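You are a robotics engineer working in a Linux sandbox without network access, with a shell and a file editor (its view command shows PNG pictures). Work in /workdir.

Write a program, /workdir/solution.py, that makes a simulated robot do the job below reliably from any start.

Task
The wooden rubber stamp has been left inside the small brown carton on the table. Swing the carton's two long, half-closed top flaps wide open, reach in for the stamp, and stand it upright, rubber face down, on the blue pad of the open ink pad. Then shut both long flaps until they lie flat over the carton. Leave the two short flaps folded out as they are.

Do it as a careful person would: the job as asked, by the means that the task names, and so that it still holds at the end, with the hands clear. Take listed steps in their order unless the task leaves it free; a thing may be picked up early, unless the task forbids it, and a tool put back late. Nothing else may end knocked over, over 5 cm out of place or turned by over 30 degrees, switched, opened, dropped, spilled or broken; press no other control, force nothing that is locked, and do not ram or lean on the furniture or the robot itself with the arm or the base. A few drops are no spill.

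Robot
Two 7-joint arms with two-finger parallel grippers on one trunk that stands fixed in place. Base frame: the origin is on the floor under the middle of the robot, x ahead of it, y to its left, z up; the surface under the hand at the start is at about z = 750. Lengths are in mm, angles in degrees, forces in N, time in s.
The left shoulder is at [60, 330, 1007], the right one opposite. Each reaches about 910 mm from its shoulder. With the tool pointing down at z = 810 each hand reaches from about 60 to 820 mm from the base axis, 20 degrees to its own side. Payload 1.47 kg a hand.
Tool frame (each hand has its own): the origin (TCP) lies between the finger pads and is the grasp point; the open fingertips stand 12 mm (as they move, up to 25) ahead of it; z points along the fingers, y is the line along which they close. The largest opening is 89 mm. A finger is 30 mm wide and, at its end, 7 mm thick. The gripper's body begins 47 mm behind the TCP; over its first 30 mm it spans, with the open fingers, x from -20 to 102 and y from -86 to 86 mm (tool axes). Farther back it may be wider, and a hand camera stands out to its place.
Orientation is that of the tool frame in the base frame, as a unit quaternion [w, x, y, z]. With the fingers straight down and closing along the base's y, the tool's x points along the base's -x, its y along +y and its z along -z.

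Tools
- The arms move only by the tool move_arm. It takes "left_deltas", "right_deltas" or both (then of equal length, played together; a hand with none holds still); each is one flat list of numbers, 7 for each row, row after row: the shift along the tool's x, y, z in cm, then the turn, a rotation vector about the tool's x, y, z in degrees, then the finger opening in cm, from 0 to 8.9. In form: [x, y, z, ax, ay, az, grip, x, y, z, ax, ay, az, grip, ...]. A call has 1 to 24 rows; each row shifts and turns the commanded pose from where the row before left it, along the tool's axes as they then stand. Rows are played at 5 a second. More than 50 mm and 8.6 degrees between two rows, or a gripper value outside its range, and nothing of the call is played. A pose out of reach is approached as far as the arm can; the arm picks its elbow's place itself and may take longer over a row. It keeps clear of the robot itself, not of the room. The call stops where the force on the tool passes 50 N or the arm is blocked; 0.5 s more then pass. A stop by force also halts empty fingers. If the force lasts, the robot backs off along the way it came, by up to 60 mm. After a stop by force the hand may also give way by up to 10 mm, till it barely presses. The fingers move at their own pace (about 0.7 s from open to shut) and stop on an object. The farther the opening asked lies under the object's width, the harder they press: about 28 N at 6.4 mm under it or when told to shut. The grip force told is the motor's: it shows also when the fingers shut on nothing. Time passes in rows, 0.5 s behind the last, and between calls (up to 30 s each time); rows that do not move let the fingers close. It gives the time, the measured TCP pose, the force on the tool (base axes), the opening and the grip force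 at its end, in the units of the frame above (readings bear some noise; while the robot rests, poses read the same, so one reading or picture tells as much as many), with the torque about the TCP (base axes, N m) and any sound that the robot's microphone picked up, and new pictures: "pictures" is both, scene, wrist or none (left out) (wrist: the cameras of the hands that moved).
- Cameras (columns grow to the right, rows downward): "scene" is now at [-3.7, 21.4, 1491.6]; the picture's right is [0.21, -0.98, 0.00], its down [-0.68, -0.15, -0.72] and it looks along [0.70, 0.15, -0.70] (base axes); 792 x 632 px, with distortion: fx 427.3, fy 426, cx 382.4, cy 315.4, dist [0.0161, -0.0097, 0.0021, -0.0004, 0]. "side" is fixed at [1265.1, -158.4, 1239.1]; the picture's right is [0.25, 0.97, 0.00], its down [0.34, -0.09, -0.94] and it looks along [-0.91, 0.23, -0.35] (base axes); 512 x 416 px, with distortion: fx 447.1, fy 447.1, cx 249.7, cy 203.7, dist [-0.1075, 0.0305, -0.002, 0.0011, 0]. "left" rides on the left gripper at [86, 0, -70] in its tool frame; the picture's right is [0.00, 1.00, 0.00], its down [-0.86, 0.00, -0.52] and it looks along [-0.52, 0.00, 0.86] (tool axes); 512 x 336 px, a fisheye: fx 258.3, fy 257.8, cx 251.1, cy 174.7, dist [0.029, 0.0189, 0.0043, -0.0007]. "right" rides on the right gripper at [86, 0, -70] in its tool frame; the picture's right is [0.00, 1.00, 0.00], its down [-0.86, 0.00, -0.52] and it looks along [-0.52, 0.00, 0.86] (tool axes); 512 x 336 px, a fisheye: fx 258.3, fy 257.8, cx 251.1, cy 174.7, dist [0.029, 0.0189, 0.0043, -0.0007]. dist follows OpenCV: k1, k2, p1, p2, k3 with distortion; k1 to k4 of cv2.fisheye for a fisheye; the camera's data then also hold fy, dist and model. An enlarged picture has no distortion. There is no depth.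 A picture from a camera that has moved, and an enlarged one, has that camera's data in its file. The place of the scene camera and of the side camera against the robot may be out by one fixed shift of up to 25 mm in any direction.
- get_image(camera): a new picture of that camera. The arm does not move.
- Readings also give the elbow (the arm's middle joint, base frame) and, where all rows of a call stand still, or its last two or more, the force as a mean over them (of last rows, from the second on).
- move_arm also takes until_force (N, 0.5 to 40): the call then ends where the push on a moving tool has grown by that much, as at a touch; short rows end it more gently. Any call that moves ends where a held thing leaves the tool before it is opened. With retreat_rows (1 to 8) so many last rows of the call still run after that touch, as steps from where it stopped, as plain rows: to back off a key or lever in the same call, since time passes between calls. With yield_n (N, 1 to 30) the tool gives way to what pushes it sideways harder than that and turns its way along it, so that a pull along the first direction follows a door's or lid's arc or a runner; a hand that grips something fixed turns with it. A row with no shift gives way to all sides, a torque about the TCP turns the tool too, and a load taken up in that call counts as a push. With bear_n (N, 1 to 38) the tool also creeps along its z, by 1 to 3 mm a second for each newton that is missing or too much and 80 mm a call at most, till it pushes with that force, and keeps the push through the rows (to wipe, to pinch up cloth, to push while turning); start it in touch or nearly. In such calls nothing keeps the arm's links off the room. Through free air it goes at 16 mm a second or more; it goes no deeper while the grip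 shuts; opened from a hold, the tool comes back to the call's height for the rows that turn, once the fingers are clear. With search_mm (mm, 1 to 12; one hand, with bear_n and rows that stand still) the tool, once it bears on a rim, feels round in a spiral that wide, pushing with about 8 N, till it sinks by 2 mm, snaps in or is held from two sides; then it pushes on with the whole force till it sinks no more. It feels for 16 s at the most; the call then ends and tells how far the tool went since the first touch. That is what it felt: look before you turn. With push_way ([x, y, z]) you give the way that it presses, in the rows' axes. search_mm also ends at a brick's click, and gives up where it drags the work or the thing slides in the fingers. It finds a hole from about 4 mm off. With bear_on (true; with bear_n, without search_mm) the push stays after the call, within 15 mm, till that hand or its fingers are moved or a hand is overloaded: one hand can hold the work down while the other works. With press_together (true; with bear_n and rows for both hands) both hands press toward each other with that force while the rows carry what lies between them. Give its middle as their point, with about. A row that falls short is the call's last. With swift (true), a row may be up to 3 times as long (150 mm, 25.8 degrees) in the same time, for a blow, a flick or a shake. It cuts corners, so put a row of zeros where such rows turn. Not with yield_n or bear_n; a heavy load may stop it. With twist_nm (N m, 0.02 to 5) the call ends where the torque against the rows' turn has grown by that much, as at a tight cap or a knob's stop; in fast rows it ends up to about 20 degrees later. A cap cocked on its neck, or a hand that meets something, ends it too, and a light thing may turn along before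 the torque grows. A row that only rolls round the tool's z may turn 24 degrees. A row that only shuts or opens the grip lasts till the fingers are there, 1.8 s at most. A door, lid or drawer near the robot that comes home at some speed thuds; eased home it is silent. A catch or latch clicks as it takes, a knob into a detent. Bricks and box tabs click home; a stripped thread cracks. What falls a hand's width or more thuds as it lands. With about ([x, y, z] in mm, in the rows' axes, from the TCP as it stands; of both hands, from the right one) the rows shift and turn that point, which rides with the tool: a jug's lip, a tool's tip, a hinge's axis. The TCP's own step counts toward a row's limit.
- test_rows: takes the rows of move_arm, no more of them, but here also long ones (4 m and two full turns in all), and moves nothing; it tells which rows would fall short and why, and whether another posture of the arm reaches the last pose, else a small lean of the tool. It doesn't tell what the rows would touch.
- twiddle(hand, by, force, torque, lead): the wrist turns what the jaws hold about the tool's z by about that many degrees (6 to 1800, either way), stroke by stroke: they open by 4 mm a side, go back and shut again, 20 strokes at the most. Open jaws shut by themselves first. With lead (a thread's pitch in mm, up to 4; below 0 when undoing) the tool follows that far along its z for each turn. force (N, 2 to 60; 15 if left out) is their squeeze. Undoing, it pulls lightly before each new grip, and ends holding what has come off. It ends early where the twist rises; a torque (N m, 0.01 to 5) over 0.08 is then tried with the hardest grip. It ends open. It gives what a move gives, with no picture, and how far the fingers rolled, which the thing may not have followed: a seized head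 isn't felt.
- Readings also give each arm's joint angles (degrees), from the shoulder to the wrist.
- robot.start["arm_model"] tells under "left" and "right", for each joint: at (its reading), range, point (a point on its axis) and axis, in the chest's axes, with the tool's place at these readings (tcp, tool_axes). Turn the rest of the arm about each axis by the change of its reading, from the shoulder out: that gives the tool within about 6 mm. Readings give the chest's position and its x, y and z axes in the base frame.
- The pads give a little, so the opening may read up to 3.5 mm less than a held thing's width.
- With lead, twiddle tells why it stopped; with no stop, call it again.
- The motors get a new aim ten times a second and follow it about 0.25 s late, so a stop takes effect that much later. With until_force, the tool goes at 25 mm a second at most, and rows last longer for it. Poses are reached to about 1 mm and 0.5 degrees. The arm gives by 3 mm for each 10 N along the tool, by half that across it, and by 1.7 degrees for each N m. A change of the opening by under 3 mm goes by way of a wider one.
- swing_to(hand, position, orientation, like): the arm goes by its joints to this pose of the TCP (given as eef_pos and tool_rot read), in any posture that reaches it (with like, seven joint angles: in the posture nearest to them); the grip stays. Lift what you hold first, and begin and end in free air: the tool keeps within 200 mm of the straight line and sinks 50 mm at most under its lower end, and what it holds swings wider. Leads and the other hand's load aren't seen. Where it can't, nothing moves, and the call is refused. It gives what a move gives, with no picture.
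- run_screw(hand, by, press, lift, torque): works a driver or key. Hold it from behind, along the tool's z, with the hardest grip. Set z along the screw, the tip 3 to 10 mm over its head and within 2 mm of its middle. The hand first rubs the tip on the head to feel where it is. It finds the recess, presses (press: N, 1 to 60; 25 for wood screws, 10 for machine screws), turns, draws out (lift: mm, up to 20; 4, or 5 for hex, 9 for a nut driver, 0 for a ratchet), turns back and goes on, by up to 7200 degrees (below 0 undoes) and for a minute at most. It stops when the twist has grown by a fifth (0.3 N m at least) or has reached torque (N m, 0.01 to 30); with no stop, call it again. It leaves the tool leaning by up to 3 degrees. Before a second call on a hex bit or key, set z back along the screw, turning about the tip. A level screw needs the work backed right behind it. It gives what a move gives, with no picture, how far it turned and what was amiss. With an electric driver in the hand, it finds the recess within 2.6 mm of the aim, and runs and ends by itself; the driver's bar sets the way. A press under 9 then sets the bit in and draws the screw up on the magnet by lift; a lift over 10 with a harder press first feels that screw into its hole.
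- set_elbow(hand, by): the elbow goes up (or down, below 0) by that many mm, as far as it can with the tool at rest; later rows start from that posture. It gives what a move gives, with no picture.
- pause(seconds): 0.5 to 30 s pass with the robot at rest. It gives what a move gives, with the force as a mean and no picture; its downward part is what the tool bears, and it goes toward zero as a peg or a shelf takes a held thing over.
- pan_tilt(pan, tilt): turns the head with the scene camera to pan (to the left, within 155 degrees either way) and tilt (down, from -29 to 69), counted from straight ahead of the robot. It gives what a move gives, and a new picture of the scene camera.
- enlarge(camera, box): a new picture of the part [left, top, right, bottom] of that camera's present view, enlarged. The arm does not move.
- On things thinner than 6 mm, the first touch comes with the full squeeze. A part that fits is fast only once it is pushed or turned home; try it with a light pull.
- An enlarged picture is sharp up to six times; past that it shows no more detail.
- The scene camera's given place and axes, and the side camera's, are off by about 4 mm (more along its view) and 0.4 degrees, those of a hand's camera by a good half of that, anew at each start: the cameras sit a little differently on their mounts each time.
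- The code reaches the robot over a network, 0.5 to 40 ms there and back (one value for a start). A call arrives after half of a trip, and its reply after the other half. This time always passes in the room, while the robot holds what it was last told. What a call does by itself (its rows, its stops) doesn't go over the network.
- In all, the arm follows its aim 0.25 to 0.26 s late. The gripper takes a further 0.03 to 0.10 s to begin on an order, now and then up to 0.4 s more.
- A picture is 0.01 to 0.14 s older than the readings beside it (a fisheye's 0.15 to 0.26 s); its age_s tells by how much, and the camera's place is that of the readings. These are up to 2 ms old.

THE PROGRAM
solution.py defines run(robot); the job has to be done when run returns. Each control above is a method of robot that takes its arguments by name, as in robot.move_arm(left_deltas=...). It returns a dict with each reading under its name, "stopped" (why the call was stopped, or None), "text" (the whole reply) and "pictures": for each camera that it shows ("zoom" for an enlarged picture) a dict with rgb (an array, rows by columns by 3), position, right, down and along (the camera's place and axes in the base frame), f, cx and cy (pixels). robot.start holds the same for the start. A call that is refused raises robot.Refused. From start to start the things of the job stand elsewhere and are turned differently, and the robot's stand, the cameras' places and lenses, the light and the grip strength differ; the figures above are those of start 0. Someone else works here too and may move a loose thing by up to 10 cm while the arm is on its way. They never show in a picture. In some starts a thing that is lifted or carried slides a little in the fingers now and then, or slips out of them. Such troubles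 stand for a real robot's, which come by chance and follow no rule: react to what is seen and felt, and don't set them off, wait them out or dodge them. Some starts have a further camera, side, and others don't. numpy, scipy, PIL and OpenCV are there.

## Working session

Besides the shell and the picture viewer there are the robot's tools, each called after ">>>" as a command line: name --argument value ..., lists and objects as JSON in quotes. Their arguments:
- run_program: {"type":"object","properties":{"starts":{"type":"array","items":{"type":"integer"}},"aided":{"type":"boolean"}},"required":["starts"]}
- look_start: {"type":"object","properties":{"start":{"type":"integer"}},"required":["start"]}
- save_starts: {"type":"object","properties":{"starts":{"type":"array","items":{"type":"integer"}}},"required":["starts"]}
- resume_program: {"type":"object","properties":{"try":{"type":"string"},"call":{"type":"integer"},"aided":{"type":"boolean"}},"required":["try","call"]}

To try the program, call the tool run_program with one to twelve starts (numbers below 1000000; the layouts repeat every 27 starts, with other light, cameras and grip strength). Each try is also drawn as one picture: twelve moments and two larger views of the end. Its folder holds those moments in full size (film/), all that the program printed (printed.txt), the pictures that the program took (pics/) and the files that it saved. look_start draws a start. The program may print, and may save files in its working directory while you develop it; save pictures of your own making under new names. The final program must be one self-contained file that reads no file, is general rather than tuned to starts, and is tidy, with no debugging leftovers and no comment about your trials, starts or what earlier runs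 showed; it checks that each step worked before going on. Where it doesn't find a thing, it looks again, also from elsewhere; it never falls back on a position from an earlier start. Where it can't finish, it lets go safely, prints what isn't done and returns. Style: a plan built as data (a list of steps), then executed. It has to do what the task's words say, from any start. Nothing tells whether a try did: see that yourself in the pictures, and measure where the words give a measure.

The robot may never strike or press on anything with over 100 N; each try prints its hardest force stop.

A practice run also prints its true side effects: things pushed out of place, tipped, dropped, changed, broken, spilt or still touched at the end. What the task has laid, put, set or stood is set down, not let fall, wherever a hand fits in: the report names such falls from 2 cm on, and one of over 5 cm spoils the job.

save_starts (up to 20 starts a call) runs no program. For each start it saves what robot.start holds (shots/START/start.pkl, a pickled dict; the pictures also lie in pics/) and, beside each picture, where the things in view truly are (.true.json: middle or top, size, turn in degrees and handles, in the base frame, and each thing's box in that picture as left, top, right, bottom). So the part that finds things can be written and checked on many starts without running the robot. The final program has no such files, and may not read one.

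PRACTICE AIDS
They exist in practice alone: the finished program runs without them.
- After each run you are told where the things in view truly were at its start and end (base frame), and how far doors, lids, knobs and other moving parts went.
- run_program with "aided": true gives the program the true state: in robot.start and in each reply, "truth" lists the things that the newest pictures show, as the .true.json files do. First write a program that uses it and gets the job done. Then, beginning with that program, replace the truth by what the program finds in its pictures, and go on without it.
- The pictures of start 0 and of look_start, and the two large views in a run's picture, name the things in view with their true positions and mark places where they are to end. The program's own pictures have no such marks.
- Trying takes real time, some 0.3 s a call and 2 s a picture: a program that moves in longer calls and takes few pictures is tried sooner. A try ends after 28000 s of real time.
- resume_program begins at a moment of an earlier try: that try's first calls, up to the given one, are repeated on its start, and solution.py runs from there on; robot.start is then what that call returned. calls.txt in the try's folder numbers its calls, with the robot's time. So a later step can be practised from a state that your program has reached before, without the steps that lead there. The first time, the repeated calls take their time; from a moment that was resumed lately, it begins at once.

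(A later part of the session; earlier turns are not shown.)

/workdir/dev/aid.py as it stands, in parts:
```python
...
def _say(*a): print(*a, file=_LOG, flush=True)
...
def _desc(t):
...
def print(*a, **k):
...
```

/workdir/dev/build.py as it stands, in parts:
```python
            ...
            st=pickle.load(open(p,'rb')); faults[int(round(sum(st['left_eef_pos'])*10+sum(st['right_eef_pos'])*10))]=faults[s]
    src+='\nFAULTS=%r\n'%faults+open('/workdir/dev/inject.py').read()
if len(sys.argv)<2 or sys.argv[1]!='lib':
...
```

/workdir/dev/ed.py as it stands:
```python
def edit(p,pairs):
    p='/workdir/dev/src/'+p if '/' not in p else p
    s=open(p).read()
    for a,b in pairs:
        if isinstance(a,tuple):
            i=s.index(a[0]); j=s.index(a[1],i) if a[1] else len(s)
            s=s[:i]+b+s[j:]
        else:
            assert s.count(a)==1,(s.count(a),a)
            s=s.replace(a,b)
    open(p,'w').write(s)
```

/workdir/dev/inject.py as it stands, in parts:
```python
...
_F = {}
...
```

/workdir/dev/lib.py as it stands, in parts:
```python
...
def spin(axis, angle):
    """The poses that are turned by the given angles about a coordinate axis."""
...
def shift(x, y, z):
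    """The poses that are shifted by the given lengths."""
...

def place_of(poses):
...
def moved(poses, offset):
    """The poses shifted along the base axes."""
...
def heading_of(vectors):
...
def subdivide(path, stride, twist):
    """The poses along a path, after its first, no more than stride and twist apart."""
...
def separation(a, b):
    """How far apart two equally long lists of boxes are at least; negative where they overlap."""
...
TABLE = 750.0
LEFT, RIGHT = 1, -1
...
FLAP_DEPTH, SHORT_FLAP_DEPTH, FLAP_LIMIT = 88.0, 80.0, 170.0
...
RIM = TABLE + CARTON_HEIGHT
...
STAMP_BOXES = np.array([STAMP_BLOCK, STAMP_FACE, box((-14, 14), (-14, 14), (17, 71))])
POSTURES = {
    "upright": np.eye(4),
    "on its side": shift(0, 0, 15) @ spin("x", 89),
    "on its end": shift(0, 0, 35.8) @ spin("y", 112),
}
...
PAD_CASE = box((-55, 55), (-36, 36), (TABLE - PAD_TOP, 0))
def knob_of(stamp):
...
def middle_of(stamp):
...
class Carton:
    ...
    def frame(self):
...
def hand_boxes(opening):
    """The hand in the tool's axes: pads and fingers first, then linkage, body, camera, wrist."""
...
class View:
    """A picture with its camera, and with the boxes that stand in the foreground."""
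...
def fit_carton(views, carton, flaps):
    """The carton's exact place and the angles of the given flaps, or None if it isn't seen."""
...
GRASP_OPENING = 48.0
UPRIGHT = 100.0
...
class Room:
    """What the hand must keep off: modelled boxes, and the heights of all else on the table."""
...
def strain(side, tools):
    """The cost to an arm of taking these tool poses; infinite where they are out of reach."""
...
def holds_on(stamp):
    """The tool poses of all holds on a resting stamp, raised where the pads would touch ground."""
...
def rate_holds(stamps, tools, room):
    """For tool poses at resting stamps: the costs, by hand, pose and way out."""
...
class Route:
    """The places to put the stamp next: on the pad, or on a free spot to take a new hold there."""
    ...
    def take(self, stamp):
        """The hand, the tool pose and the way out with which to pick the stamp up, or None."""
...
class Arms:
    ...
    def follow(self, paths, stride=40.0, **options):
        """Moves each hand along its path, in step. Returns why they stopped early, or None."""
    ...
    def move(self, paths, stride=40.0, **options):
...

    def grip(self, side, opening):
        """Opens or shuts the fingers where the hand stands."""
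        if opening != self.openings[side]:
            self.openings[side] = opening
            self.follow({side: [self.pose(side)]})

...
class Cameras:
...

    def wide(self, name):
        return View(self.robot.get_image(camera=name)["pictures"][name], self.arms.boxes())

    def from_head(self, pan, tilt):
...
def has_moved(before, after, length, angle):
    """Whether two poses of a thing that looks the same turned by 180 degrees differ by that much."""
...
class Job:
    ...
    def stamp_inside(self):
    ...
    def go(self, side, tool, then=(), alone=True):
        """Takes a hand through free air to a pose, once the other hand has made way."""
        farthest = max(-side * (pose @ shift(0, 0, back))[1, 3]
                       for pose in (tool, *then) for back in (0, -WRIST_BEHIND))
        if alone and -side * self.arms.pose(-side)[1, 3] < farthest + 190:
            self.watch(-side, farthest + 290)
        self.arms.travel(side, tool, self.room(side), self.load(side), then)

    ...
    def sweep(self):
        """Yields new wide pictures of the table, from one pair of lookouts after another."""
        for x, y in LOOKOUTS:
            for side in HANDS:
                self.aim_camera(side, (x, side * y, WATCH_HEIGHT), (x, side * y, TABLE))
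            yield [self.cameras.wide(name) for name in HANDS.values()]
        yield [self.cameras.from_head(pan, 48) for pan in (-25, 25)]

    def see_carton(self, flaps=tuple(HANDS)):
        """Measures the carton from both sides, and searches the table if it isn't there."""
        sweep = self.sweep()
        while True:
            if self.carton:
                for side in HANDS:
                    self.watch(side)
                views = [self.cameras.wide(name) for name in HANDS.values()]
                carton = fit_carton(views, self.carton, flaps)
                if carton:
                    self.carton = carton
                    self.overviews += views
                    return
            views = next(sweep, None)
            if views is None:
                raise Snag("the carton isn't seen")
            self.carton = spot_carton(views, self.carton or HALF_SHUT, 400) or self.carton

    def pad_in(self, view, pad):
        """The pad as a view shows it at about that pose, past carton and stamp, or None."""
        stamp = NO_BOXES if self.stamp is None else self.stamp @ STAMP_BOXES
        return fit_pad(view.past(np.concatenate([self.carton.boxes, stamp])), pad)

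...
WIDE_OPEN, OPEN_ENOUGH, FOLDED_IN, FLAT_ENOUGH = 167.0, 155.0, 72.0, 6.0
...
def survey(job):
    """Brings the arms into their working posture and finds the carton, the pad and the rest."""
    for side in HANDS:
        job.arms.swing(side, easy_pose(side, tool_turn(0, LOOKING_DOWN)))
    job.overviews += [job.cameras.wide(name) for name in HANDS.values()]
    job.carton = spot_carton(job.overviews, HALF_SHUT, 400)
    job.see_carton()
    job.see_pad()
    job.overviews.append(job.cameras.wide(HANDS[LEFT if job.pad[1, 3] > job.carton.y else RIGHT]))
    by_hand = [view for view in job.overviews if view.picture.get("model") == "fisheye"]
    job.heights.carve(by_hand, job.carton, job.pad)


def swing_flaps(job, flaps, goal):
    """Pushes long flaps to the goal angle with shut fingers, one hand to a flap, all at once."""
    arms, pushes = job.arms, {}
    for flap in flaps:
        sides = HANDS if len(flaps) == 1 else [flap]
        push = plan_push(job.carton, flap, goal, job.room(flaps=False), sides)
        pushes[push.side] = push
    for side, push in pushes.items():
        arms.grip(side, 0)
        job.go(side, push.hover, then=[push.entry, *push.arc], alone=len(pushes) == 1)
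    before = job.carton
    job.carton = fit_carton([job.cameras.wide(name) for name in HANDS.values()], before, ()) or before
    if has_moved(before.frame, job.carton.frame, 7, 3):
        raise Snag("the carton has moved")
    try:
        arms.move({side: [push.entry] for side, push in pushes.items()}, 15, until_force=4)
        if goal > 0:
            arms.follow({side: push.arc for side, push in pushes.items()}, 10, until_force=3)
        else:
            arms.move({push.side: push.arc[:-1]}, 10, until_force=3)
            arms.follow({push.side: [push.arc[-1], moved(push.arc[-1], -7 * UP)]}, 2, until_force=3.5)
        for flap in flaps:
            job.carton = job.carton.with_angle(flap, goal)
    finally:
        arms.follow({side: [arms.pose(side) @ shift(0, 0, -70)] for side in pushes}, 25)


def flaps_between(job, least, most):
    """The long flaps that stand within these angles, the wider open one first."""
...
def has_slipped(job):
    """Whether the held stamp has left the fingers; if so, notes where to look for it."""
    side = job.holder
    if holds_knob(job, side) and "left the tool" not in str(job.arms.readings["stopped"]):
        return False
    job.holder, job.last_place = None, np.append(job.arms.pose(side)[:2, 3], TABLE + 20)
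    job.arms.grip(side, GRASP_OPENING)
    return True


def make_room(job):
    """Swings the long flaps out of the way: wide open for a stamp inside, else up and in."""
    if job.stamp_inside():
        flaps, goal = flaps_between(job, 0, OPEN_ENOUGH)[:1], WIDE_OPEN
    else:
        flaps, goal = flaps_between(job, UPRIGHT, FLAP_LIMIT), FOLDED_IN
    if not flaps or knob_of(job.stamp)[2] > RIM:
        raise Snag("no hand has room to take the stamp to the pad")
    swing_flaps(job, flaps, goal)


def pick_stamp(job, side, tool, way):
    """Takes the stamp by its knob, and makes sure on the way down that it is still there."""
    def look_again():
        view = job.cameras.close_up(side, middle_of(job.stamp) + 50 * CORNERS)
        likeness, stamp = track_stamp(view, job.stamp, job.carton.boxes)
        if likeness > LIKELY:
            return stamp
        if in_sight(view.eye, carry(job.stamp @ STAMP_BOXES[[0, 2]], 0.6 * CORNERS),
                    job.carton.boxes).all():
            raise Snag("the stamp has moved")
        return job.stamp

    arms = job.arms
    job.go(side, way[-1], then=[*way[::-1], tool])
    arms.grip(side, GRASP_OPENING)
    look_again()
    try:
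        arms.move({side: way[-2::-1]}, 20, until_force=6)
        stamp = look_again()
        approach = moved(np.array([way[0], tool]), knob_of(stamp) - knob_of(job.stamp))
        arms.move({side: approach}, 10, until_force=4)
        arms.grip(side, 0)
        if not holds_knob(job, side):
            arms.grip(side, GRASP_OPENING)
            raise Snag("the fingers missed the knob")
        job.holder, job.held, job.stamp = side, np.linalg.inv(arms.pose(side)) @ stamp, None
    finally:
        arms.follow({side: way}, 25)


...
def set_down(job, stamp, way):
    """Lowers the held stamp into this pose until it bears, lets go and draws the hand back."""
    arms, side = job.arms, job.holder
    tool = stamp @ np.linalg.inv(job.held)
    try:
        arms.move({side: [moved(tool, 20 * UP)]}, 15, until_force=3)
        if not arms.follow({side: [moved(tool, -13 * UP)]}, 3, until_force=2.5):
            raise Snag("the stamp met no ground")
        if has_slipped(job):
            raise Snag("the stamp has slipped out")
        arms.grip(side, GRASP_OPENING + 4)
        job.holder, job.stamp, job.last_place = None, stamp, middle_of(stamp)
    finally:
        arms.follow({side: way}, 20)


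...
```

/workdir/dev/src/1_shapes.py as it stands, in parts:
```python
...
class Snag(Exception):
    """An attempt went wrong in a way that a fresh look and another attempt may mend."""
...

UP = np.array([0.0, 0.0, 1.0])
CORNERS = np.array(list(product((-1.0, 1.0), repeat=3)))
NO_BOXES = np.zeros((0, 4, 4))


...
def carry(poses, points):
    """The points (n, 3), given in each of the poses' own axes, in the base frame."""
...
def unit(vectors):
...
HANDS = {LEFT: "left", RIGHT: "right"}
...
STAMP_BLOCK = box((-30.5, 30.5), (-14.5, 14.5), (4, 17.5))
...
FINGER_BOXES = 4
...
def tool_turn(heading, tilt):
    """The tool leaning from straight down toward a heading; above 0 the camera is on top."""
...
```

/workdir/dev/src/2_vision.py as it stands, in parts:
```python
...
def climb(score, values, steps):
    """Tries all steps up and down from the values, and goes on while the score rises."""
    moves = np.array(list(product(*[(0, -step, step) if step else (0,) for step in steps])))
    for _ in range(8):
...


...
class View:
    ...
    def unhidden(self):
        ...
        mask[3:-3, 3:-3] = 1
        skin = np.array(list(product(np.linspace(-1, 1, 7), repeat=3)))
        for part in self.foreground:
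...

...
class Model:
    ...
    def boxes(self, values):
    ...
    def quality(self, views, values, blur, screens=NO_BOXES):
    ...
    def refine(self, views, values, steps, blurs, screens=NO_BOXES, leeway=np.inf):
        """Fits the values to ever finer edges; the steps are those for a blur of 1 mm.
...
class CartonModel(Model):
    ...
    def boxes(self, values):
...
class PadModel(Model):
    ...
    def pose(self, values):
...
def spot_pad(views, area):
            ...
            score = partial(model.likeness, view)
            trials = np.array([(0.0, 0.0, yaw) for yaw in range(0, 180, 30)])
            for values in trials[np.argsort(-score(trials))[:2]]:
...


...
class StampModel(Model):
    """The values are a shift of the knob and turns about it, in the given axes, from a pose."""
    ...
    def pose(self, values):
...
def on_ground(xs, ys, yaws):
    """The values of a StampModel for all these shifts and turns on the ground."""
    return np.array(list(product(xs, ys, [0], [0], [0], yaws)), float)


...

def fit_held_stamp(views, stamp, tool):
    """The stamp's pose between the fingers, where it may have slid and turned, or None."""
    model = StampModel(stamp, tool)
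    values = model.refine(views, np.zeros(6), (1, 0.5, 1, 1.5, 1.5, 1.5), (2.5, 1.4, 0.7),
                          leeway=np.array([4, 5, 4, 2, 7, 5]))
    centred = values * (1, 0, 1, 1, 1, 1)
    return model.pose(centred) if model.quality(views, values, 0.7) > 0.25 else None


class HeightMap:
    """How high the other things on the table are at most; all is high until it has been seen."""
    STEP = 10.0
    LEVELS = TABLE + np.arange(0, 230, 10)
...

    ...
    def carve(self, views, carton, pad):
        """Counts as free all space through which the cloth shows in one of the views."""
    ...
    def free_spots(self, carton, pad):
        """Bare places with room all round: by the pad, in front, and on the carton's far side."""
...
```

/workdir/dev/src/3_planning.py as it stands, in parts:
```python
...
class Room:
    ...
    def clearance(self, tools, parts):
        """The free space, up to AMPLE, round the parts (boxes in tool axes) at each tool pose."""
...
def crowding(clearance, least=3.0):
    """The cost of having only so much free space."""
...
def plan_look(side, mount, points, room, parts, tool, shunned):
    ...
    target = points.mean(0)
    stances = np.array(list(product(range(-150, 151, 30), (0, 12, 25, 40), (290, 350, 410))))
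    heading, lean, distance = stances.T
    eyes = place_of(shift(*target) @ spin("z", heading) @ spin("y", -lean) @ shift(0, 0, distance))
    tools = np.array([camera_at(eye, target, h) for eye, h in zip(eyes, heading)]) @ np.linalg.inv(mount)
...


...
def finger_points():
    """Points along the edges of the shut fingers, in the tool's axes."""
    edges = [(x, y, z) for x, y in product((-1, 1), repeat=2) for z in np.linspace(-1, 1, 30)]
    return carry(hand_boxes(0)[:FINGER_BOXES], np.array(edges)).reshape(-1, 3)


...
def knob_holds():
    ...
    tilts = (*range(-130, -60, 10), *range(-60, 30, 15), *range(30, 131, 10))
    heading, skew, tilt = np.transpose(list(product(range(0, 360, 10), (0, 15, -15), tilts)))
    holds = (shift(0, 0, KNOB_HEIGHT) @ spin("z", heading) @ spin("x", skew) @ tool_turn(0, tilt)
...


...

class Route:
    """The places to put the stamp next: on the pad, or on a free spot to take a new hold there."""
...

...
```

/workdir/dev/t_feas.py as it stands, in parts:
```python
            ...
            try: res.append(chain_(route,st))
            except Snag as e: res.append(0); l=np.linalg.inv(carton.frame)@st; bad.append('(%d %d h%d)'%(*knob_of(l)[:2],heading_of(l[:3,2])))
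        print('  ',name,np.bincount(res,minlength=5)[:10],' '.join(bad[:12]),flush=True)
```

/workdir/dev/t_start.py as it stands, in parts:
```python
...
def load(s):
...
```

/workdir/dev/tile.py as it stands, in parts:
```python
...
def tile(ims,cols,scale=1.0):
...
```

```bash
cd /workdir/dev; python3 - <<'E'
from ed import edit
edit('2_vision.py',[(('def fit_held_stamp(','class HeightMap'),'''def fit_held_stamp(views, stamp, tool):
    """The stamp's pose between the fingers, where it may have slid and turned, or None."""
    model, leeway = StampModel(stamp, tool), np.array([4, 5, 4, 2, 12, 5])
    trials = np.array(list(product((-4, 0, 4), (-1.5, 0, 1.5), (-4, 0, 4), [0], range(-18, 19, 2), [0])))
    scores = model.quality(views, trials, 1) - ((trials / leeway) ** 2).sum(-1) / 100
    values = model.refine(views, trials[scores.argmax()], (1, 0.5, 1, 1.5, 1.5, 1.5), (2, 1.2, 0.7),
                          leeway=leeway)
    centred = values * (1, 0, 1, 1, 1, 1)
    return model.pose(centred) if model.quality(views, values, 0.7) > 0.3 else None


''')])
E
python3 build.py lib; cat t_start.py; grep -n "find_stamp\|>>\|MOVED\|INJECT" ../runs/017_start9/log.txt | cut -c1-170 | head -30; tail -1 ../runs/017_start9/log.txt
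cat > t_map.py <<'E'
from t_start import *
rng=np.random.default_rng(1)
def overlaps(stamp,boxes,m=0):
    a=np.repeat(stamp@STAMP_BOXES,len(boxes),0); b=np.tile(boxes,(3,1,1)); return separation(a,b).min()<m
s=int(sys.argv[1])
cams,carton,pad=load(s)
views=[v for k,v in cams.first.items() if k!='side']
hm=HeightMap(); hm.carve(views,carton,pad); carton=replace(carton,left=167,right=167)
room=Room(np.concatenate([carton.boxes,[pad@PAD_CASE]]),hm)
route=Route(pad,hm.free_spots(carton,pad),room)
print(carton)
for name in sys.argv[2:]:
  post=POSTURES[name]; print(name)
  for y in (0,25,50):
    row=[]
    for x in (-90,-60,-30,0,30,60,90):
        cell=''
        for yaw in range(0,360,45):
            p=carton.frame@shift(x,y,4); st=p@spin('z',yaw)@post; st=moved(st,(place_of(p)-middle_of(st))*(1,1,0))
            if overlaps(st,carton.boxes[1:]): cell+=' '; continue
            c=rate_holds(st,holds_on(st),room)
            cell+= '.' if not np.isfinite(c).any() else ('#' if route.take(st) else 'o')
        row.append(cell)
    print('%3d'%y,'|'.join(row),flush=True)
E
export OMP_NUM_THREADS=1 OPENBLAS_NUM_THREADS=1; (timeout 570 python3 t_map.py 9 'on its end' upright > /tmp/a.txt 2>&1 &) ; timeout 570 python3 t_map.py 9 'on its side'; sleep 100; cat /tmp/a.txt
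```

```text
1641 lines
import sys,pickle,time,glob
sys.path.insert(0,'dev')
from col import truth
from lib import *
np.set_printoptions(precision=1,suppress=True,linewidth=200)
class R: pass
def load(s):
    r=R(); r.start=pickle.load(open(f'shots/{s}/start.pkl','rb')); arms=Arms(r); cams=Cameras(r,arms)
    T=truth(s); c=T['rubber stamp']['centre']
    carton=Carton(c[0],c[1],0,42,42)
    p=T['ink padT']; pad=shift(*p['top'])@spin('z',p['yaw'])
    return cams,carton,pad
STARTS=sorted(map(int,[p.split('/')[1] for p in glob.glob('shots/*')]))
if __name__=='__main__':
  for s in STARTS:
    cams,carton,pad=load(s)
    views=[v for k,v in cams.first.items() if k!='side']
    t=time.time()
    c=spot_carton(views,Carton(600,0,0,42,42),400)
    t1=time.time()
    found=sorted([(round(sc,2),k,v) for k,view in cams.first.items() for sc,v in spot_pads(view,WORK_AREA,carton.boxes)],key=lambda e:-e[0])
    print(s,c and (c.values-carton.values)[:3],'%.1f %.1f'%(t1-t,time.time()-t1),[(sc,k,int(np.linalg.norm(v[:2]-pad[:2,3]))) for sc,k,v in found[:8:2]])
40:  find_stamp 7 err [-0.6  1.7  0. ] [ 0.   0.  -1.3] q0.45 r125 4.0s
43:  find_stamp 8 err [1.9 1.9 0. ] [0.  0.  6.4] q0.29 r20 1.1s
45:  find_stamp 9 err [ 0.1 -0.4  0. ] [0.  0.  1.2] q0.37 r20 1.0s
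50:>> stand the stamp on the ink pad: the stamp has slipped out
53:  find_stamp 10 err [  1.6  56.2 138.4] [22.1 -7.5 71.7] q0.31 r100 3.0s
55:  find_stamp 11 err [ 0.6  0.4 -1. ] [-1. -0. -0.] q0.42 r100 2.6s
58:  find_stamp 12 err [ 0.7  1.6 -1. ] [-1.  1.  0.] q0.26 r20 1.2s
60:  find_stamp 13 err [ 1.3  2.1 -1. ] [-1.   2.5  0. ] q0.21 r20 1.5s
69:INJECT drop at [538  15 966] h-38 t19
70:>> stand the stamp on the ink pad: injected drop
74:  find_stamp 15 err [ 0.7 -0.8 -1. ] [-1.  -1.2 -0. ] q0.43 r100 2.6s
75:>> stand the stamp on the ink pad: no hand has room to take the stamp to the pad
77:  find_stamp 16 err [ 1.4 -0.1 -1. ] [-1.  -0.4 -0. ] q0.43 r100 2.7s
78:>> stand the stamp on the ink pad: no hand has room to take the stamp to the pad
80:  find_stamp 17 err [ 1.1 -0.7 -1. ] [-1.  -0.7 -0. ] q0.43 r100 2.7s
81:>> stand the stamp on the ink pad: no hand has room to take the stamp to the pad
83:  find_stamp 18 err [ 1.6 -0.7 -1. ] [-1.  -0.4 -0. ] q0.43 r100 2.4s
84:>> stand the stamp on the ink pad: no hand has room to take the stamp to the pad
86:  find_stamp 19 err [ 0.9 -0.7 -1. ] [-1.  -0.4 -0. ] q0.42 r100 2.8s
87:>> stand the stamp on the ink pad: no hand has room to take the stamp to the pad
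89:  find_stamp 20 err [ 1.2 -0.4 -1. ] [-1.   0.1  0. ] q0.43 r100 3.0s
90:>> stand the stamp on the ink pad: no hand has room to take the stamp to the pad
92:  find_stamp 21 err [ 1.1 -0.8 -1. ] [-1.  -0.4 -0. ] q0.44 r100 2.3s
93:>> stand the stamp on the ink pad: no hand has room to take the stamp to the pad
95:  find_stamp 22 err [ 1.1 -0.7 -1. ] [-1.  -0.4 -0. ] q0.43 r100 2.6s
96:>> stand the stamp on the ink pad: no hand has room to take the stamp to the pad
98:  find_stamp 23 err [ 1.5 -0.2 -1. ] [-1.   0.2  0. ] q0.42 r100 2.4s
99:>> stand the stamp on the ink pad: no hand has room to take the stamp to the pad
101:  find_stamp 24 err [ 1.3 -0.8 -1. ] [-1.  -0.4 -0. ] q0.43 r100 2.4s
102:>> stand the stamp on the ink pad: no hand has room to take the stamp to the pad
END 263.0 [600.  -40.    0.  165.9 165.9] {'name': 'rubber stamp', 'centre': [533.0, -13.0, 770.0], 'size': [62.0, 32.0, 72.0], 'yaw': -127.0, 'tilt': 89, 'foot_top_z': [753.0, 786.0], 'handles': [[517.0, -1.0, 770.0]], 'n': 133} {'name': 'ink pad', 'top': [742.0, 135.0, 764.0], 'size': [96.0, 58.0], 'yaw': 62.0, 'n': 133} cpu 133
Traceback (most recent call last):
  File "/workdir/dev/t_map.py", line 6, in <module>
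    cams,carton,pad=load(s)
                    ~~~~^^^
  File "/workdir/dev/t_start.py", line 8, in load
    r=R(); r.start=pickle.load(open(f'shots/{s}/start.pkl','rb')); arms=Arms(r); cams=Cameras(r,arms)
                               ~~~~^^^^^^^^^^^^^^^^^^^^^^^^^^^^^
FileNotFoundError: [Errno 2] No such file or directory: 'shots/9/start.pkl'Traceback (most recent call last):
  File "/workdir/dev/t_map.py", line 6, in <module>
    cams,carton,pad=load(s)
                    ~~~~^^^
  File "/workdir/dev/t_start.py", line 8, in load
    r=R(); r.start=pickle.load(open(f'shots/{s}/start.pkl','rb')); arms=Arms(r); cams=Cameras(r,arms)
                               ~~~~^^^^^^^^^^^^^^^^^^^^^^^^^^^^^
FileNotFoundError: [Errno 2] No such file or directory: 'shots/9/start.pkl'
```

```bash
cd /workdir; export OMP_NUM_THREADS=1 OPENBLAS_NUM_THREADS=1; (timeout 550 python3 dev/t_map.py 9 'on its end' upright > /tmp/a.txt 2>&1 &) ; timeout 550 python3 dev/t_map.py 9 'on its side'; sleep 20; cat /tmp/a.txt
```

```text
Carton(x=600.0, y=-40.0, yaw=0, left=167, right=167)
on its side
  0 . # .   |.###.###|.###.###|.###.###|.###.###|.###.###|.   . # 
 25 . . .   |.#.....#|.#.###.#|.#.###.#|.#.###.#|.#.....#|.   . . 
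 50 . .     |. .   . |. .   . |. .   . |. .   . |. .   . |.     . 
Carton(x=600.0, y=-40.0, yaw=0, left=167, right=167)
on its end
  0   .   . |#.......|##..#..#|##.###.#|#..###..|....#...|  .   . 
 25   .   . |.......#|.....#.#|.....#.#|.....#.#|.....#..|  .   . 
 50         |.   .   |.   .   |.   .   |.   .   |.   .   |        
upright
  0 # # # # |########|########|########|########|########|# # # # 
```

```bash
cd /workdir; cat > dev/t_dbg.py <<'E'
from t_start import *
cams,carton,pad=load(9)
hm=HeightMap(); hm.tops[:]=TABLE; carton=replace(carton,left=167,right=167)
room=Room(carton.boxes,hm); post=POSTURES['on its side']
def desc(t):
    a=t[:3,2]; return 'h%d t%d%s skew%d'%(heading_of(t[:3,0]+a),np.degrees(np.arccos(-a[2])),'' if t[2,0]>=0 else 'b',np.degrees(np.arcsin(t[2,1])))
parts=hand_boxes(48)
for x,y,yaw in ((0,0,0),(0,25,0),(0,25,180),(0,25,90),(-67,27,-127),(-60,25,90),(-60,25,270),(0,50,90)):
    p=carton.frame@shift(x,y,4); st=p@spin('z',yaw)@post; st=moved(st,(place_of(p)-middle_of(st))*(1,1,0))
    tools=holds_on(st); tools=tools[tools[:,2,2]<-0.3]
    placed=tools[:,None]@parts
    S=np.array([separation(placed.reshape(-1,4,4),np.broadcast_to(b,(placed.size//16,4,4))).reshape(len(tools),-1) for b in room.boxes])
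    c=S[1:].min((0,2)); print((x,y,yaw),'knob',knob_of(np.linalg.inv(carton.frame)@st))
    for k in np.argsort(-c)[:3]:
        b,pt=np.unravel_index(S[1:,k].argmin(),S[1:,k].shape)
        print('   %.1f floor %.1f'%(c[k],S[0,k].min()),desc(tools[k]),'box',b+1,'part',pt,strain(1,tools[k]).round(1),strain(-1,tools[k]).round(1))
E
python3 dev/t_dbg.py
```

```text
(0, 0, 0) knob [  0. -26.  20.]
   1.6 floor 5.6 h-90 t20 skew0 box 4 part 12 0.7 2.7
   1.0 floor 5.6 h-75 t20 skew0 box 4 part 12 0.4 2.1
   1.0 floor 5.6 h-104 t20 skew0 box 4 part 12 1.0 3.8
(0, 25, 0) knob [ 0. -1. 20.]
   -7.1 floor 3.5 h-68 t16 skew-9 box 4 part 12 0.2 1.9
   -7.1 floor 3.5 h-111 t16 skew9 box 4 part 12 2.4 5.4
   -8.4 floor 3.0 h100 t18 skew9 box 4 part 10 5.7 1.1
(0, 25, 180) knob [ 0. 51. 20.]
   6.5 floor 5.5 h89 t30 skew0 box 1 part 12 7.1 0.8
   5.1 floor 5.4 h104 t30 skew0 box 1 part 0 inf 1.3
   5.1 floor 5.4 h75 t30 skew0 box 1 part 1 3.5 0.5
(0, 25, 90) knob [26. 25. 20.]
   7.3 floor 1.1 h148 t20 skew19 box 1 part 6 inf 2.8
   7.3 floor 0.9 h174 t20b skew19 box 1 part 6 inf 4.1
   7.0 floor 1.8 h160 t20b skew19 box 1 part 6 inf 3.4
(-67, 27, -127) knob [-87.8  42.6  20. ]
   -2.9 floor 0.8 h-2 t32b skew-9 box 5 part 4 3.6 0.1
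   -3.4 floor 0.8 h140 t32 skew9 box 5 part 8 9.1 2.5
   -4.2 floor 5.3 h-37 t41b skew0 box 5 part 0 inf 0.6
(-60, 25, 90) knob [-34.  25.  20.]
   7.3 floor 0.9 h30 t20 skew-19 box 1 part 7 1.3 0.0
   7.3 floor 1.1 h5 t20b skew-19 box 1 part 7 0.8 0.1
   7.0 floor 1.8 h18 t20 skew-19 box 1 part 7 1.0 0.0
(-60, 25, 270) knob [-86.  25.  20.]
   5.1 floor -2.3 h37 t28b skew-19 box 1 part 7 4.5 0.0
   3.6 floor -3.4 h53 t36b skew-19 box 1 part 7 inf 0.2
   3.5 floor 0.6 h164 t44 skew9 box 1 part 6 inf 4.2
(0, 50, 90) knob [26. 50. 20.]
   -3.4 floor -4.8 h149 t33 skew29 box 1 part 6 inf 3.0
   -3.4 floor -4.9 h152 t34b skew28 box 1 part 6 7.3 3.0
   -3.4 floor -4.9 h30 t34 skew-28 box 1 part 7 3.3 0.0
```

```bash
cd /workdir/dev; cat /tmp/a.txt | tail -4; python3 - <<'E'
from ed import edit
edit('3_planning.py',[('class Route:','''def plan_drag(stamp, goal, room):
    """The hand, its pose with shut fingertips on the stamp's block, and a pull toward the goal."""
    faces = carry(stamp @ STAMP_BLOCK, np.concatenate([np.eye(3), -np.eye(3)]))
    top = faces[faces[:, 2].argmax()]
    heading, skew, tilt = grid(range(0, 360, 15), range(-40, 41, 10), range(-20, 51, 10)).T
    turns = spin("z", heading) @ spin("x", skew) @ tool_turn(0, tilt)
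    tips = carry(turns, grid((-15, 15), (-7, 7), [25]))
    lowest = np.average(tips, 1, np.exp(-tips[..., [2, 2, 2]]))
    touches, drags = moved(turns, top - lowest), []
    way = np.append(goal - top[:2], 0)
    for length in (70, 45, 25):
        pull = unit(way) * min(length, np.linalg.norm(way))
        tools = moved(touches, np.array([[along * pull + height * UP]
                                         for along, height in grid((0, 1), range(0, 151, 50))]))
        free = np.min([room.clearance(stage, hand_boxes(0)) for stage in tools], 0)
        for side in HANDS:
            costs = (strain(side, tools).max(0) + crowding(free) + (tilt ** 2 + skew ** 2) / 900
                     - length / 10)
            drags.append((costs.min(), side, touches[costs.argmin()], pull))
    cost, *drag = min(drags, key=itemgetter(0))
    if not np.isfinite(cost):
        raise Snag("no hand has room to get at the stamp")
    return drag


class Route:'''),
('''    stances = np.array(list(product(range(-150, 151, 30), (0, 12, 25, 40), (290, 350, 410))))
    heading, lean, distance = stances.T
''','''    heading, lean, distance = grid(range(-150, 151, 30), (0, 12, 25, 40), (290, 350, 410)).T
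'''),
('np.transpose(list(product(range(0, 360, 10), (0, 15, -15), tilts)))','grid(range(0, 360, 10), (0, 15, -15), tilts).T'),
('''    edges = [(x, y, z) for x, y in product((-1, 1), repeat=2) for z in np.linspace(-1, 1, 30)]
    return carry(hand_boxes(0)[:FINGER_BOXES], np.array(edges)).reshape(-1, 3)''','''    edges = grid((-1, 1), (-1, 1), np.linspace(-1, 1, 30))
    return carry(hand_boxes(0)[:FINGER_BOXES], edges).reshape(-1, 3)'''),
])
edit('1_shapes.py',[('''UP = np.array([0.0, 0.0, 1.0])
CORNERS = np.array(list(product((-1.0, 1.0), repeat=3)))
NO_BOXES = np.zeros((0, 4, 4))
''','''def grid(*ranges):
    """All combinations of one value from each range, one to a row."""
    return np.array(list(product(*ranges)), float)


UP = np.array([0.0, 0.0, 1.0])
CORNERS = grid((-1, 1), (-1, 1), (-1, 1))
NO_BOXES = np.zeros((0, 4, 4))
''')])
edit('2_vision.py',[
('np.array(list(product(*[(0, -step, step) if step else (0,) for step in steps])))','grid(*[(0, -step, step) if step else (0,) for step in steps])'),
('np.array(list(product(np.linspace(-1, 1, 7), repeat=3)))','grid(*[np.linspace(-1, 1, 7)] * 3)'),
('np.array(list(product(xs, ys, [0], [0], [0], yaws)), float)','grid(xs, ys, [0], [0], [0], yaws)'),
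('np.array(list(product((-4, 0, 4), (-1.5, 0, 1.5), (-4, 0, 4), [0], range(-18, 19, 2), [0])))','grid((-4, 0, 4), (-1.5, 0, 1.5), (-4, 0, 4), [0], range(-18, 19, 2), [0])'),
('np.array([(0.0, 0.0, yaw) for yaw in range(0, 180, 30)])','grid([0], [0], range(0, 180, 30))'),
])
E
python3 build.py lib; cat > t_drag.py <<'E'
from t_start import *
rng=np.random.default_rng(int(sys.argv[1]))
def overlaps(stamp,boxes,m=0):
    a=np.repeat(stamp@STAMP_BOXES,len(boxes),0); b=np.tile(boxes,(3,1,1)); return separation(a,b).min()<m
def desc(t):
    a=t[:3,2]; return 'h%d t%d%s s%d'%(heading_of(t[:3,0]+a),np.degrees(np.arccos(-a[2])),'' if t[2,0]>=0 else 'b',np.degrees(np.arcsin(t[2,1])))
cams,carton,pad=load(int(sys.argv[1]))
views=[v for k,v in cams.first.items() if k!='side']
hm=HeightMap(); hm.carve(views,carton,pad); carton=replace(carton,left=167,right=167)
room=Room(np.concatenate([carton.boxes,[pad@PAD_CASE]]),hm)
route=Route(pad,hm.free_spots(carton,pad),room); print(carton)
for name in sys.argv[2:]:
  post=POSTURES[name]; n=0
  while n<22:
    p=carton.frame@shift(rng.uniform(-100,100),rng.uniform(-70,70),4)
    st=p@spin('z',rng.uniform(0,360))@post; st=moved(st,(place_of(p)-middle_of(st))*(1,1,0))
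    if overlaps(st,carton.boxes[1:]): continue
    n+=1; l=np.linalg.inv(carton.frame)@st; out='(%d %d h%d)'%(*middle_of(l)[:2],heading_of(l[:3,2]))
    for k in range(4):
        if route.take(st): out+=' OK'; break
        try: t0=time.time(); side,touch,pull=plan_drag(st,place_of(carton.frame)[:2],room)
        except Snag: out+=' STUCK'; break
        out+=' [%d %s %d %.0fs]'%(side,desc(touch),np.linalg.norm(pull),time.time()-t0); st=moved(st,pull)
        if np.linalg.norm(pull)<3: out+=' CENTRED'; break
    print(name,out,flush=True)
E
cd ..; export OMP_NUM_THREADS=1 OPENBLAS_NUM_THREADS=1; (timeout 560 python3 dev/t_drag.py 0 'on its side' > /tmp/a.txt 2>&1 &) ; timeout 560 python3 dev/t_drag.py 9 'on its side' 'on its end';  cat /tmp/a.txt
```

```text
upright
  0 # # # # |########|########|########|########|########|# # # # 
 25 # # # # |########|########|########|########|########|# # # # 
 50 . . . . |########|########|########|########|########|. . . . 
1670 lines
Carton(x=600.0, y=-40.0, yaw=0, left=167, right=167)
on its side (74 -29 h127) OK
on its side (55 30 h-120) OK
on its side (-12 -2 h-66) OK
on its side (56 -25 h163) OK
on its side (-40 33 h10) [-1 h9 t10 s-9 66 4s] OK
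on its side (76 57 h164) [-1 h67 t41 s30 70 5s] [-1 h0 t10 s0 39 4s] OK
on its side (-25 14 h81) OK
on its side (-54 -17 h134) OK
on its side (52 -25 h-21) [-1 h0 t10 s0 38 3s] OK
on its side (19 13 h6) OK
on its side (-66 37 h152) [-1 h9 t10 s-9 56 4s] OK
on its side (60 -39 h170) [1 h-9 t27 s20 70 4s] OK
on its side (56 5 h132) OK
on its side (18 19 h26) OK
on its side (20 40 h128) [-1 h6 t14 s-9 41 4s] OK
on its side (14 41 h134) [-1 h6 t14 s-9 39 3s] OK
on its side (2 7 h114) OK
on its side (-31 23 h56) OK
on its side (30 -2 h179) OK
on its side (79 -23 h173) OK
on its side (69 0 h-43) [-1 h14 t19 s0 56 3s] OK
on its side (46 47 h22) [-1 h70 t22 s10 49 3s] OK
on its end (-56 37 h-174) [1 h-38 t14 s-9 62 4s] OK
on its end (-96 -42 h78) [1 h-28 t22 s20 70 4s] [-1 h35 t10 s10 39 3s] [-1 h29 t10 s0 0 3s] CENTRED
on its end (16 8 h-173) OK
on its end (-31 -15 h-179) OK
on its end (13 9 h-102) [-1 h14 t10 s0 21 3s] [-1 h29 t10 s0 0 3s] CENTRED
on its end (0 -2 h-54) OK
on its end (10 20 h85) [-1 h14 t10 s0 17 3s] [-1 h29 t10 s0 0 3s] CENTRED
on its end (52 -48 h47) [-1 h61 t22 s20 70 4s] OK
on its end (-46 43 h171) [1 h-68 t14 s-9 58 4s] OK
on its end (-87 -25 h76) [1 h-28 t22 s20 70 4s] [-1 h29 t10 s0 24 3s] [-1 h29 t10 s0 0 3s] CENTRED
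on its end (-72 -10 h133) [1 h-21 t14 s10 70 3s] OK
on its end (13 -52 h152) [-1 h61 t22 s20 58 4s] OK
on its end (30 -12 h-19) [-1 h29 t10 s0 26 3s] OK
on its end (-20 28 h-166) [1 h-53 t14 s-9 33 3s] OK
on its end (-35 20 h-74) [1 h-53 t14 s-9 45 4s] [-1 h29 t10 s0 0 3s] CENTRED
on its end (-71 -32 h-72) [1 h-18 t19 s20 70 4s] [-1 h29 t10 s0 8 3s] [-1 h29 t10 s0 0 3s] CENTRED
on its end (-16 9 h-82) [-1 h24 t10 s-9 23 3s] [-1 h29 t10 s0 0 3s] CENTRED
on its end (40 -11 h-22) [-1 h29 t10 s0 36 3s] OK
on its end (63 -32 h62) [-1 h46 t22 s20 69 4s] OK
on its end (-40 30 h94) [1 h-53 t14 s-9 46 3s] [-1 h29 t10 s0 0 3s] CENTRED
on its end (54 -46 h-173) [-1 h46 t22 s20 70 4s] OK
on its end (37 -13 h61) OK
Carton(x=650.0, y=-90.0, yaw=0, left=167, right=167)
on its side (27 -32 h-75) [-1 h0 t10 s0 26 3s] OK
on its side (21 32 h105) OK
on its side (87 44 h-89) [-1 h-5 t48 s-39 24 5s] [-1 h80 t27 s20 70 4s] OK
on its side (-40 -10 h-79) OK
on its side (-75 23 h142) [-1 h9 t10 s-9 60 4s] OK
on its side (23 -16 h-91) OK
on its side (37 -15 h-41) OK
on its side (44 3 h21) OK
on its side (-28 10 h25) OK
on its side (18 -22 h50) OK
on its side (78 -38 h134) OK
on its side (59 -37 h-71) [-1 h-4 t22 s10 56 4s] OK
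on its side (-19 -42 h-57) [-1 h-6 t14 s10 39 4s] OK
on its side (16 -28 h151) OK
on its side (-78 18 h-116) [-1 h18 t19 s-19 70 4s] OK
on its side (-14 16 h-91) [-1 h70 t22 s10 39 4s] OK
on its side (0 4 h-167) OK
on its side (-17 32 h166) [-1 h6 t14 s-9 28 4s] OK
on its side (64 -2 h-6) OK
on its side (7 -8 h-114) OK
on its side (51 1 h-115) OK
on its side (-31 -9 h-102) OK
```

```bash
cd /workdir/dev; python3 - <<'E'
from ed import edit
edit('4_robot.py',[('''    def grip(self, side, opening):''','''    def bear_down(self, side, tool):
        """Lowers the hand to about this pose, until it or what it holds bears lightly."""
        self.move({side: [moved(tool, 20 * UP)]}, 15, until_force=3)
        if not self.follow({side: [moved(tool, -13 * UP)]}, 3, until_force=2.5):
            raise Snag("there was nothing to bear on")

    def grip(self, side, opening):''')])
edit('5_steps.py',[
(('def make_room(job):','def pick_stamp('),'''def drag_stamp(job):
    """Presses lightly on the stamp's block and slides it toward a place with more room."""
    arms, middle = job.arms, middle_of(job.stamp)
    if job.stamp_inside():
        goals = carry(job.carton.frame, grid((-20, 20), [0], [0]))[:, :2]
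        goal = max(goals, key=lambda goal: np.linalg.norm(goal - middle[:2]))
    else:
        goals = job.heights.free_spots(job.carton, job.pad) or [job.pad[:2, 3]]
        goal = min(goals, key=lambda goal: np.linalg.norm(goal - middle[:2]))
    side, touch, pull = plan_drag(job.stamp, goal, job.room(stamp=False))
    arms.grip(side, 0)
    job.go(side, moved(touch, 150 * UP), then=[touch, moved(touch, pull)])
    try:
        arms.bear_down(side, touch)
        for pose in subdivide([arms.pose(side), moved(arms.pose(side), pull)], 15, 1):
            arms.move({side: [pose]}, 4, bear_n=3, push_way=(-pose[2, :3]).tolist())
    finally:
        arms.follow({side: [moved(arms.pose(side), 150 * UP)]}, 25)


def make_room(job):
    """Swings the flaps out of the way, wide open or else up and in; failing that, drags the stamp."""
    if job.stamp_inside():
        flaps, goal = flaps_between(job, 0, OPEN_ENOUGH)[:1], WIDE_OPEN
    else:
        flaps, goal = flaps_between(job, UPRIGHT, FLAP_LIMIT), FOLDED_IN
    if flaps and knob_of(job.stamp)[2] < RIM:
        swing_flaps(job, flaps, goal)
    else:
        drag_stamp(job)
    job.see_carton()


'''),
('''        arms.move({side: [moved(tool, 20 * UP)]}, 15, until_force=3)
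        if not arms.follow({side: [moved(tool, -13 * UP)]}, 3, until_force=2.5):
            raise Snag("the stamp met no ground")
''','''        arms.bear_down(side, stamp @ np.linalg.inv(job.held))
'''),
('''    tool = stamp @ np.linalg.inv(job.held)
    try:
        arms.bear''','''    try:
        arms.bear'''),
('''    before = job.carton
    job.carton = fit_carton([job.cameras.wide(name) for name in HANDS.values()], before, ()) or before
    if has_moved(before.frame, job.carton.frame, 7, 3):
        raise Snag("the carton has moved")
''','''    job.check_carton()
'''),
('''    def pad_in(self, view, pad):''','''    def check_carton(self):
        """Makes sure, from where the hands are, that the carton still stands where it did."""
        before = self.carton
        self.carton = fit_carton(self.cameras.from_hands(), before, ()) or before
        if has_moved(before.frame, self.carton.frame, 7, 3):
            raise Snag("the carton has moved")

    def pad_in(self, view, pad):'''),
('''            yield [self.cameras.wide(name) for name in HANDS.values()]''','''            yield self.cameras.from_hands()'''),
('''                views = [self.cameras.wide(name) for name in HANDS.values()]''','''                views = self.cameras.from_hands()'''),
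('''    job.overviews += [job.cameras.wide(name) for name in HANDS.values()]''','''    job.overviews += job.cameras.from_hands()'''),
('''    job.overviews.append(job.cameras.wide(HANDS[LEFT if job.pad[1, 3] > job.carton.y else RIGHT]))''','''    job.overviews += job.cameras.from_hands([LEFT if job.pad[1, 3] > job.carton.y else RIGHT])'''),
('''    arms.grip(side, GRASP_OPENING)
    look_again()
''','''    arms.grip(side, GRASP_OPENING)
    if job.stamp_inside():
        job.check_carton()
    look_again()
'''),
('''        if alone and -side * self.arms.pose(-side)[1, 3] < farthest + 190:
''','''        _, y, z = place_of(self.arms.pose(-side))
        if alone and (-side * y < farthest + 190 or z < RIM + 150):
'''),
])
edit('4_robot.py',[('''    def wide(self, name):
        return View(self.robot.get_image(camera=name)["pictures"][name], self.arms.boxes())
''','''    def from_hands(self, sides=tuple(HANDS)):
        return [View(self.robot.get_image(camera=name)["pictures"][name], self.arms.boxes())
                for name in map(HANDS.get, sides)]
''')])
edit('/workdir/dev/inject.py',[('''def pick_stamp(job, side, tool, way):''','''_take = Route.take
def take(self, stamp):
    if _F.get('refuse') and stamp[2, 2] < 0.9:
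        _F['refuse'] -= 1; _say('INJECT refuse'); return None
    return _take(self, stamp)
Route.take = take
_drag = plan_drag
def plan_drag(stamp, goal, room):
    r = _drag(stamp, goal, room); _say('  drag', r[0], _desc(r[1]), r[2]); return r
def pick_stamp(job, side, tool, way):''')])
E
python3 build.py log "{0:dict(drop=[(0,25)],refuse=2),9:dict(drop=[(0.12,30)],refuse=1),3:dict(drop=[(0.1,-30)],refuse=1),1:dict(drop=[(0.35,0)])}"; python3 -m pyflakes lib.py
```

```text
1846 lines
python3.13: No module named pyflakes
```

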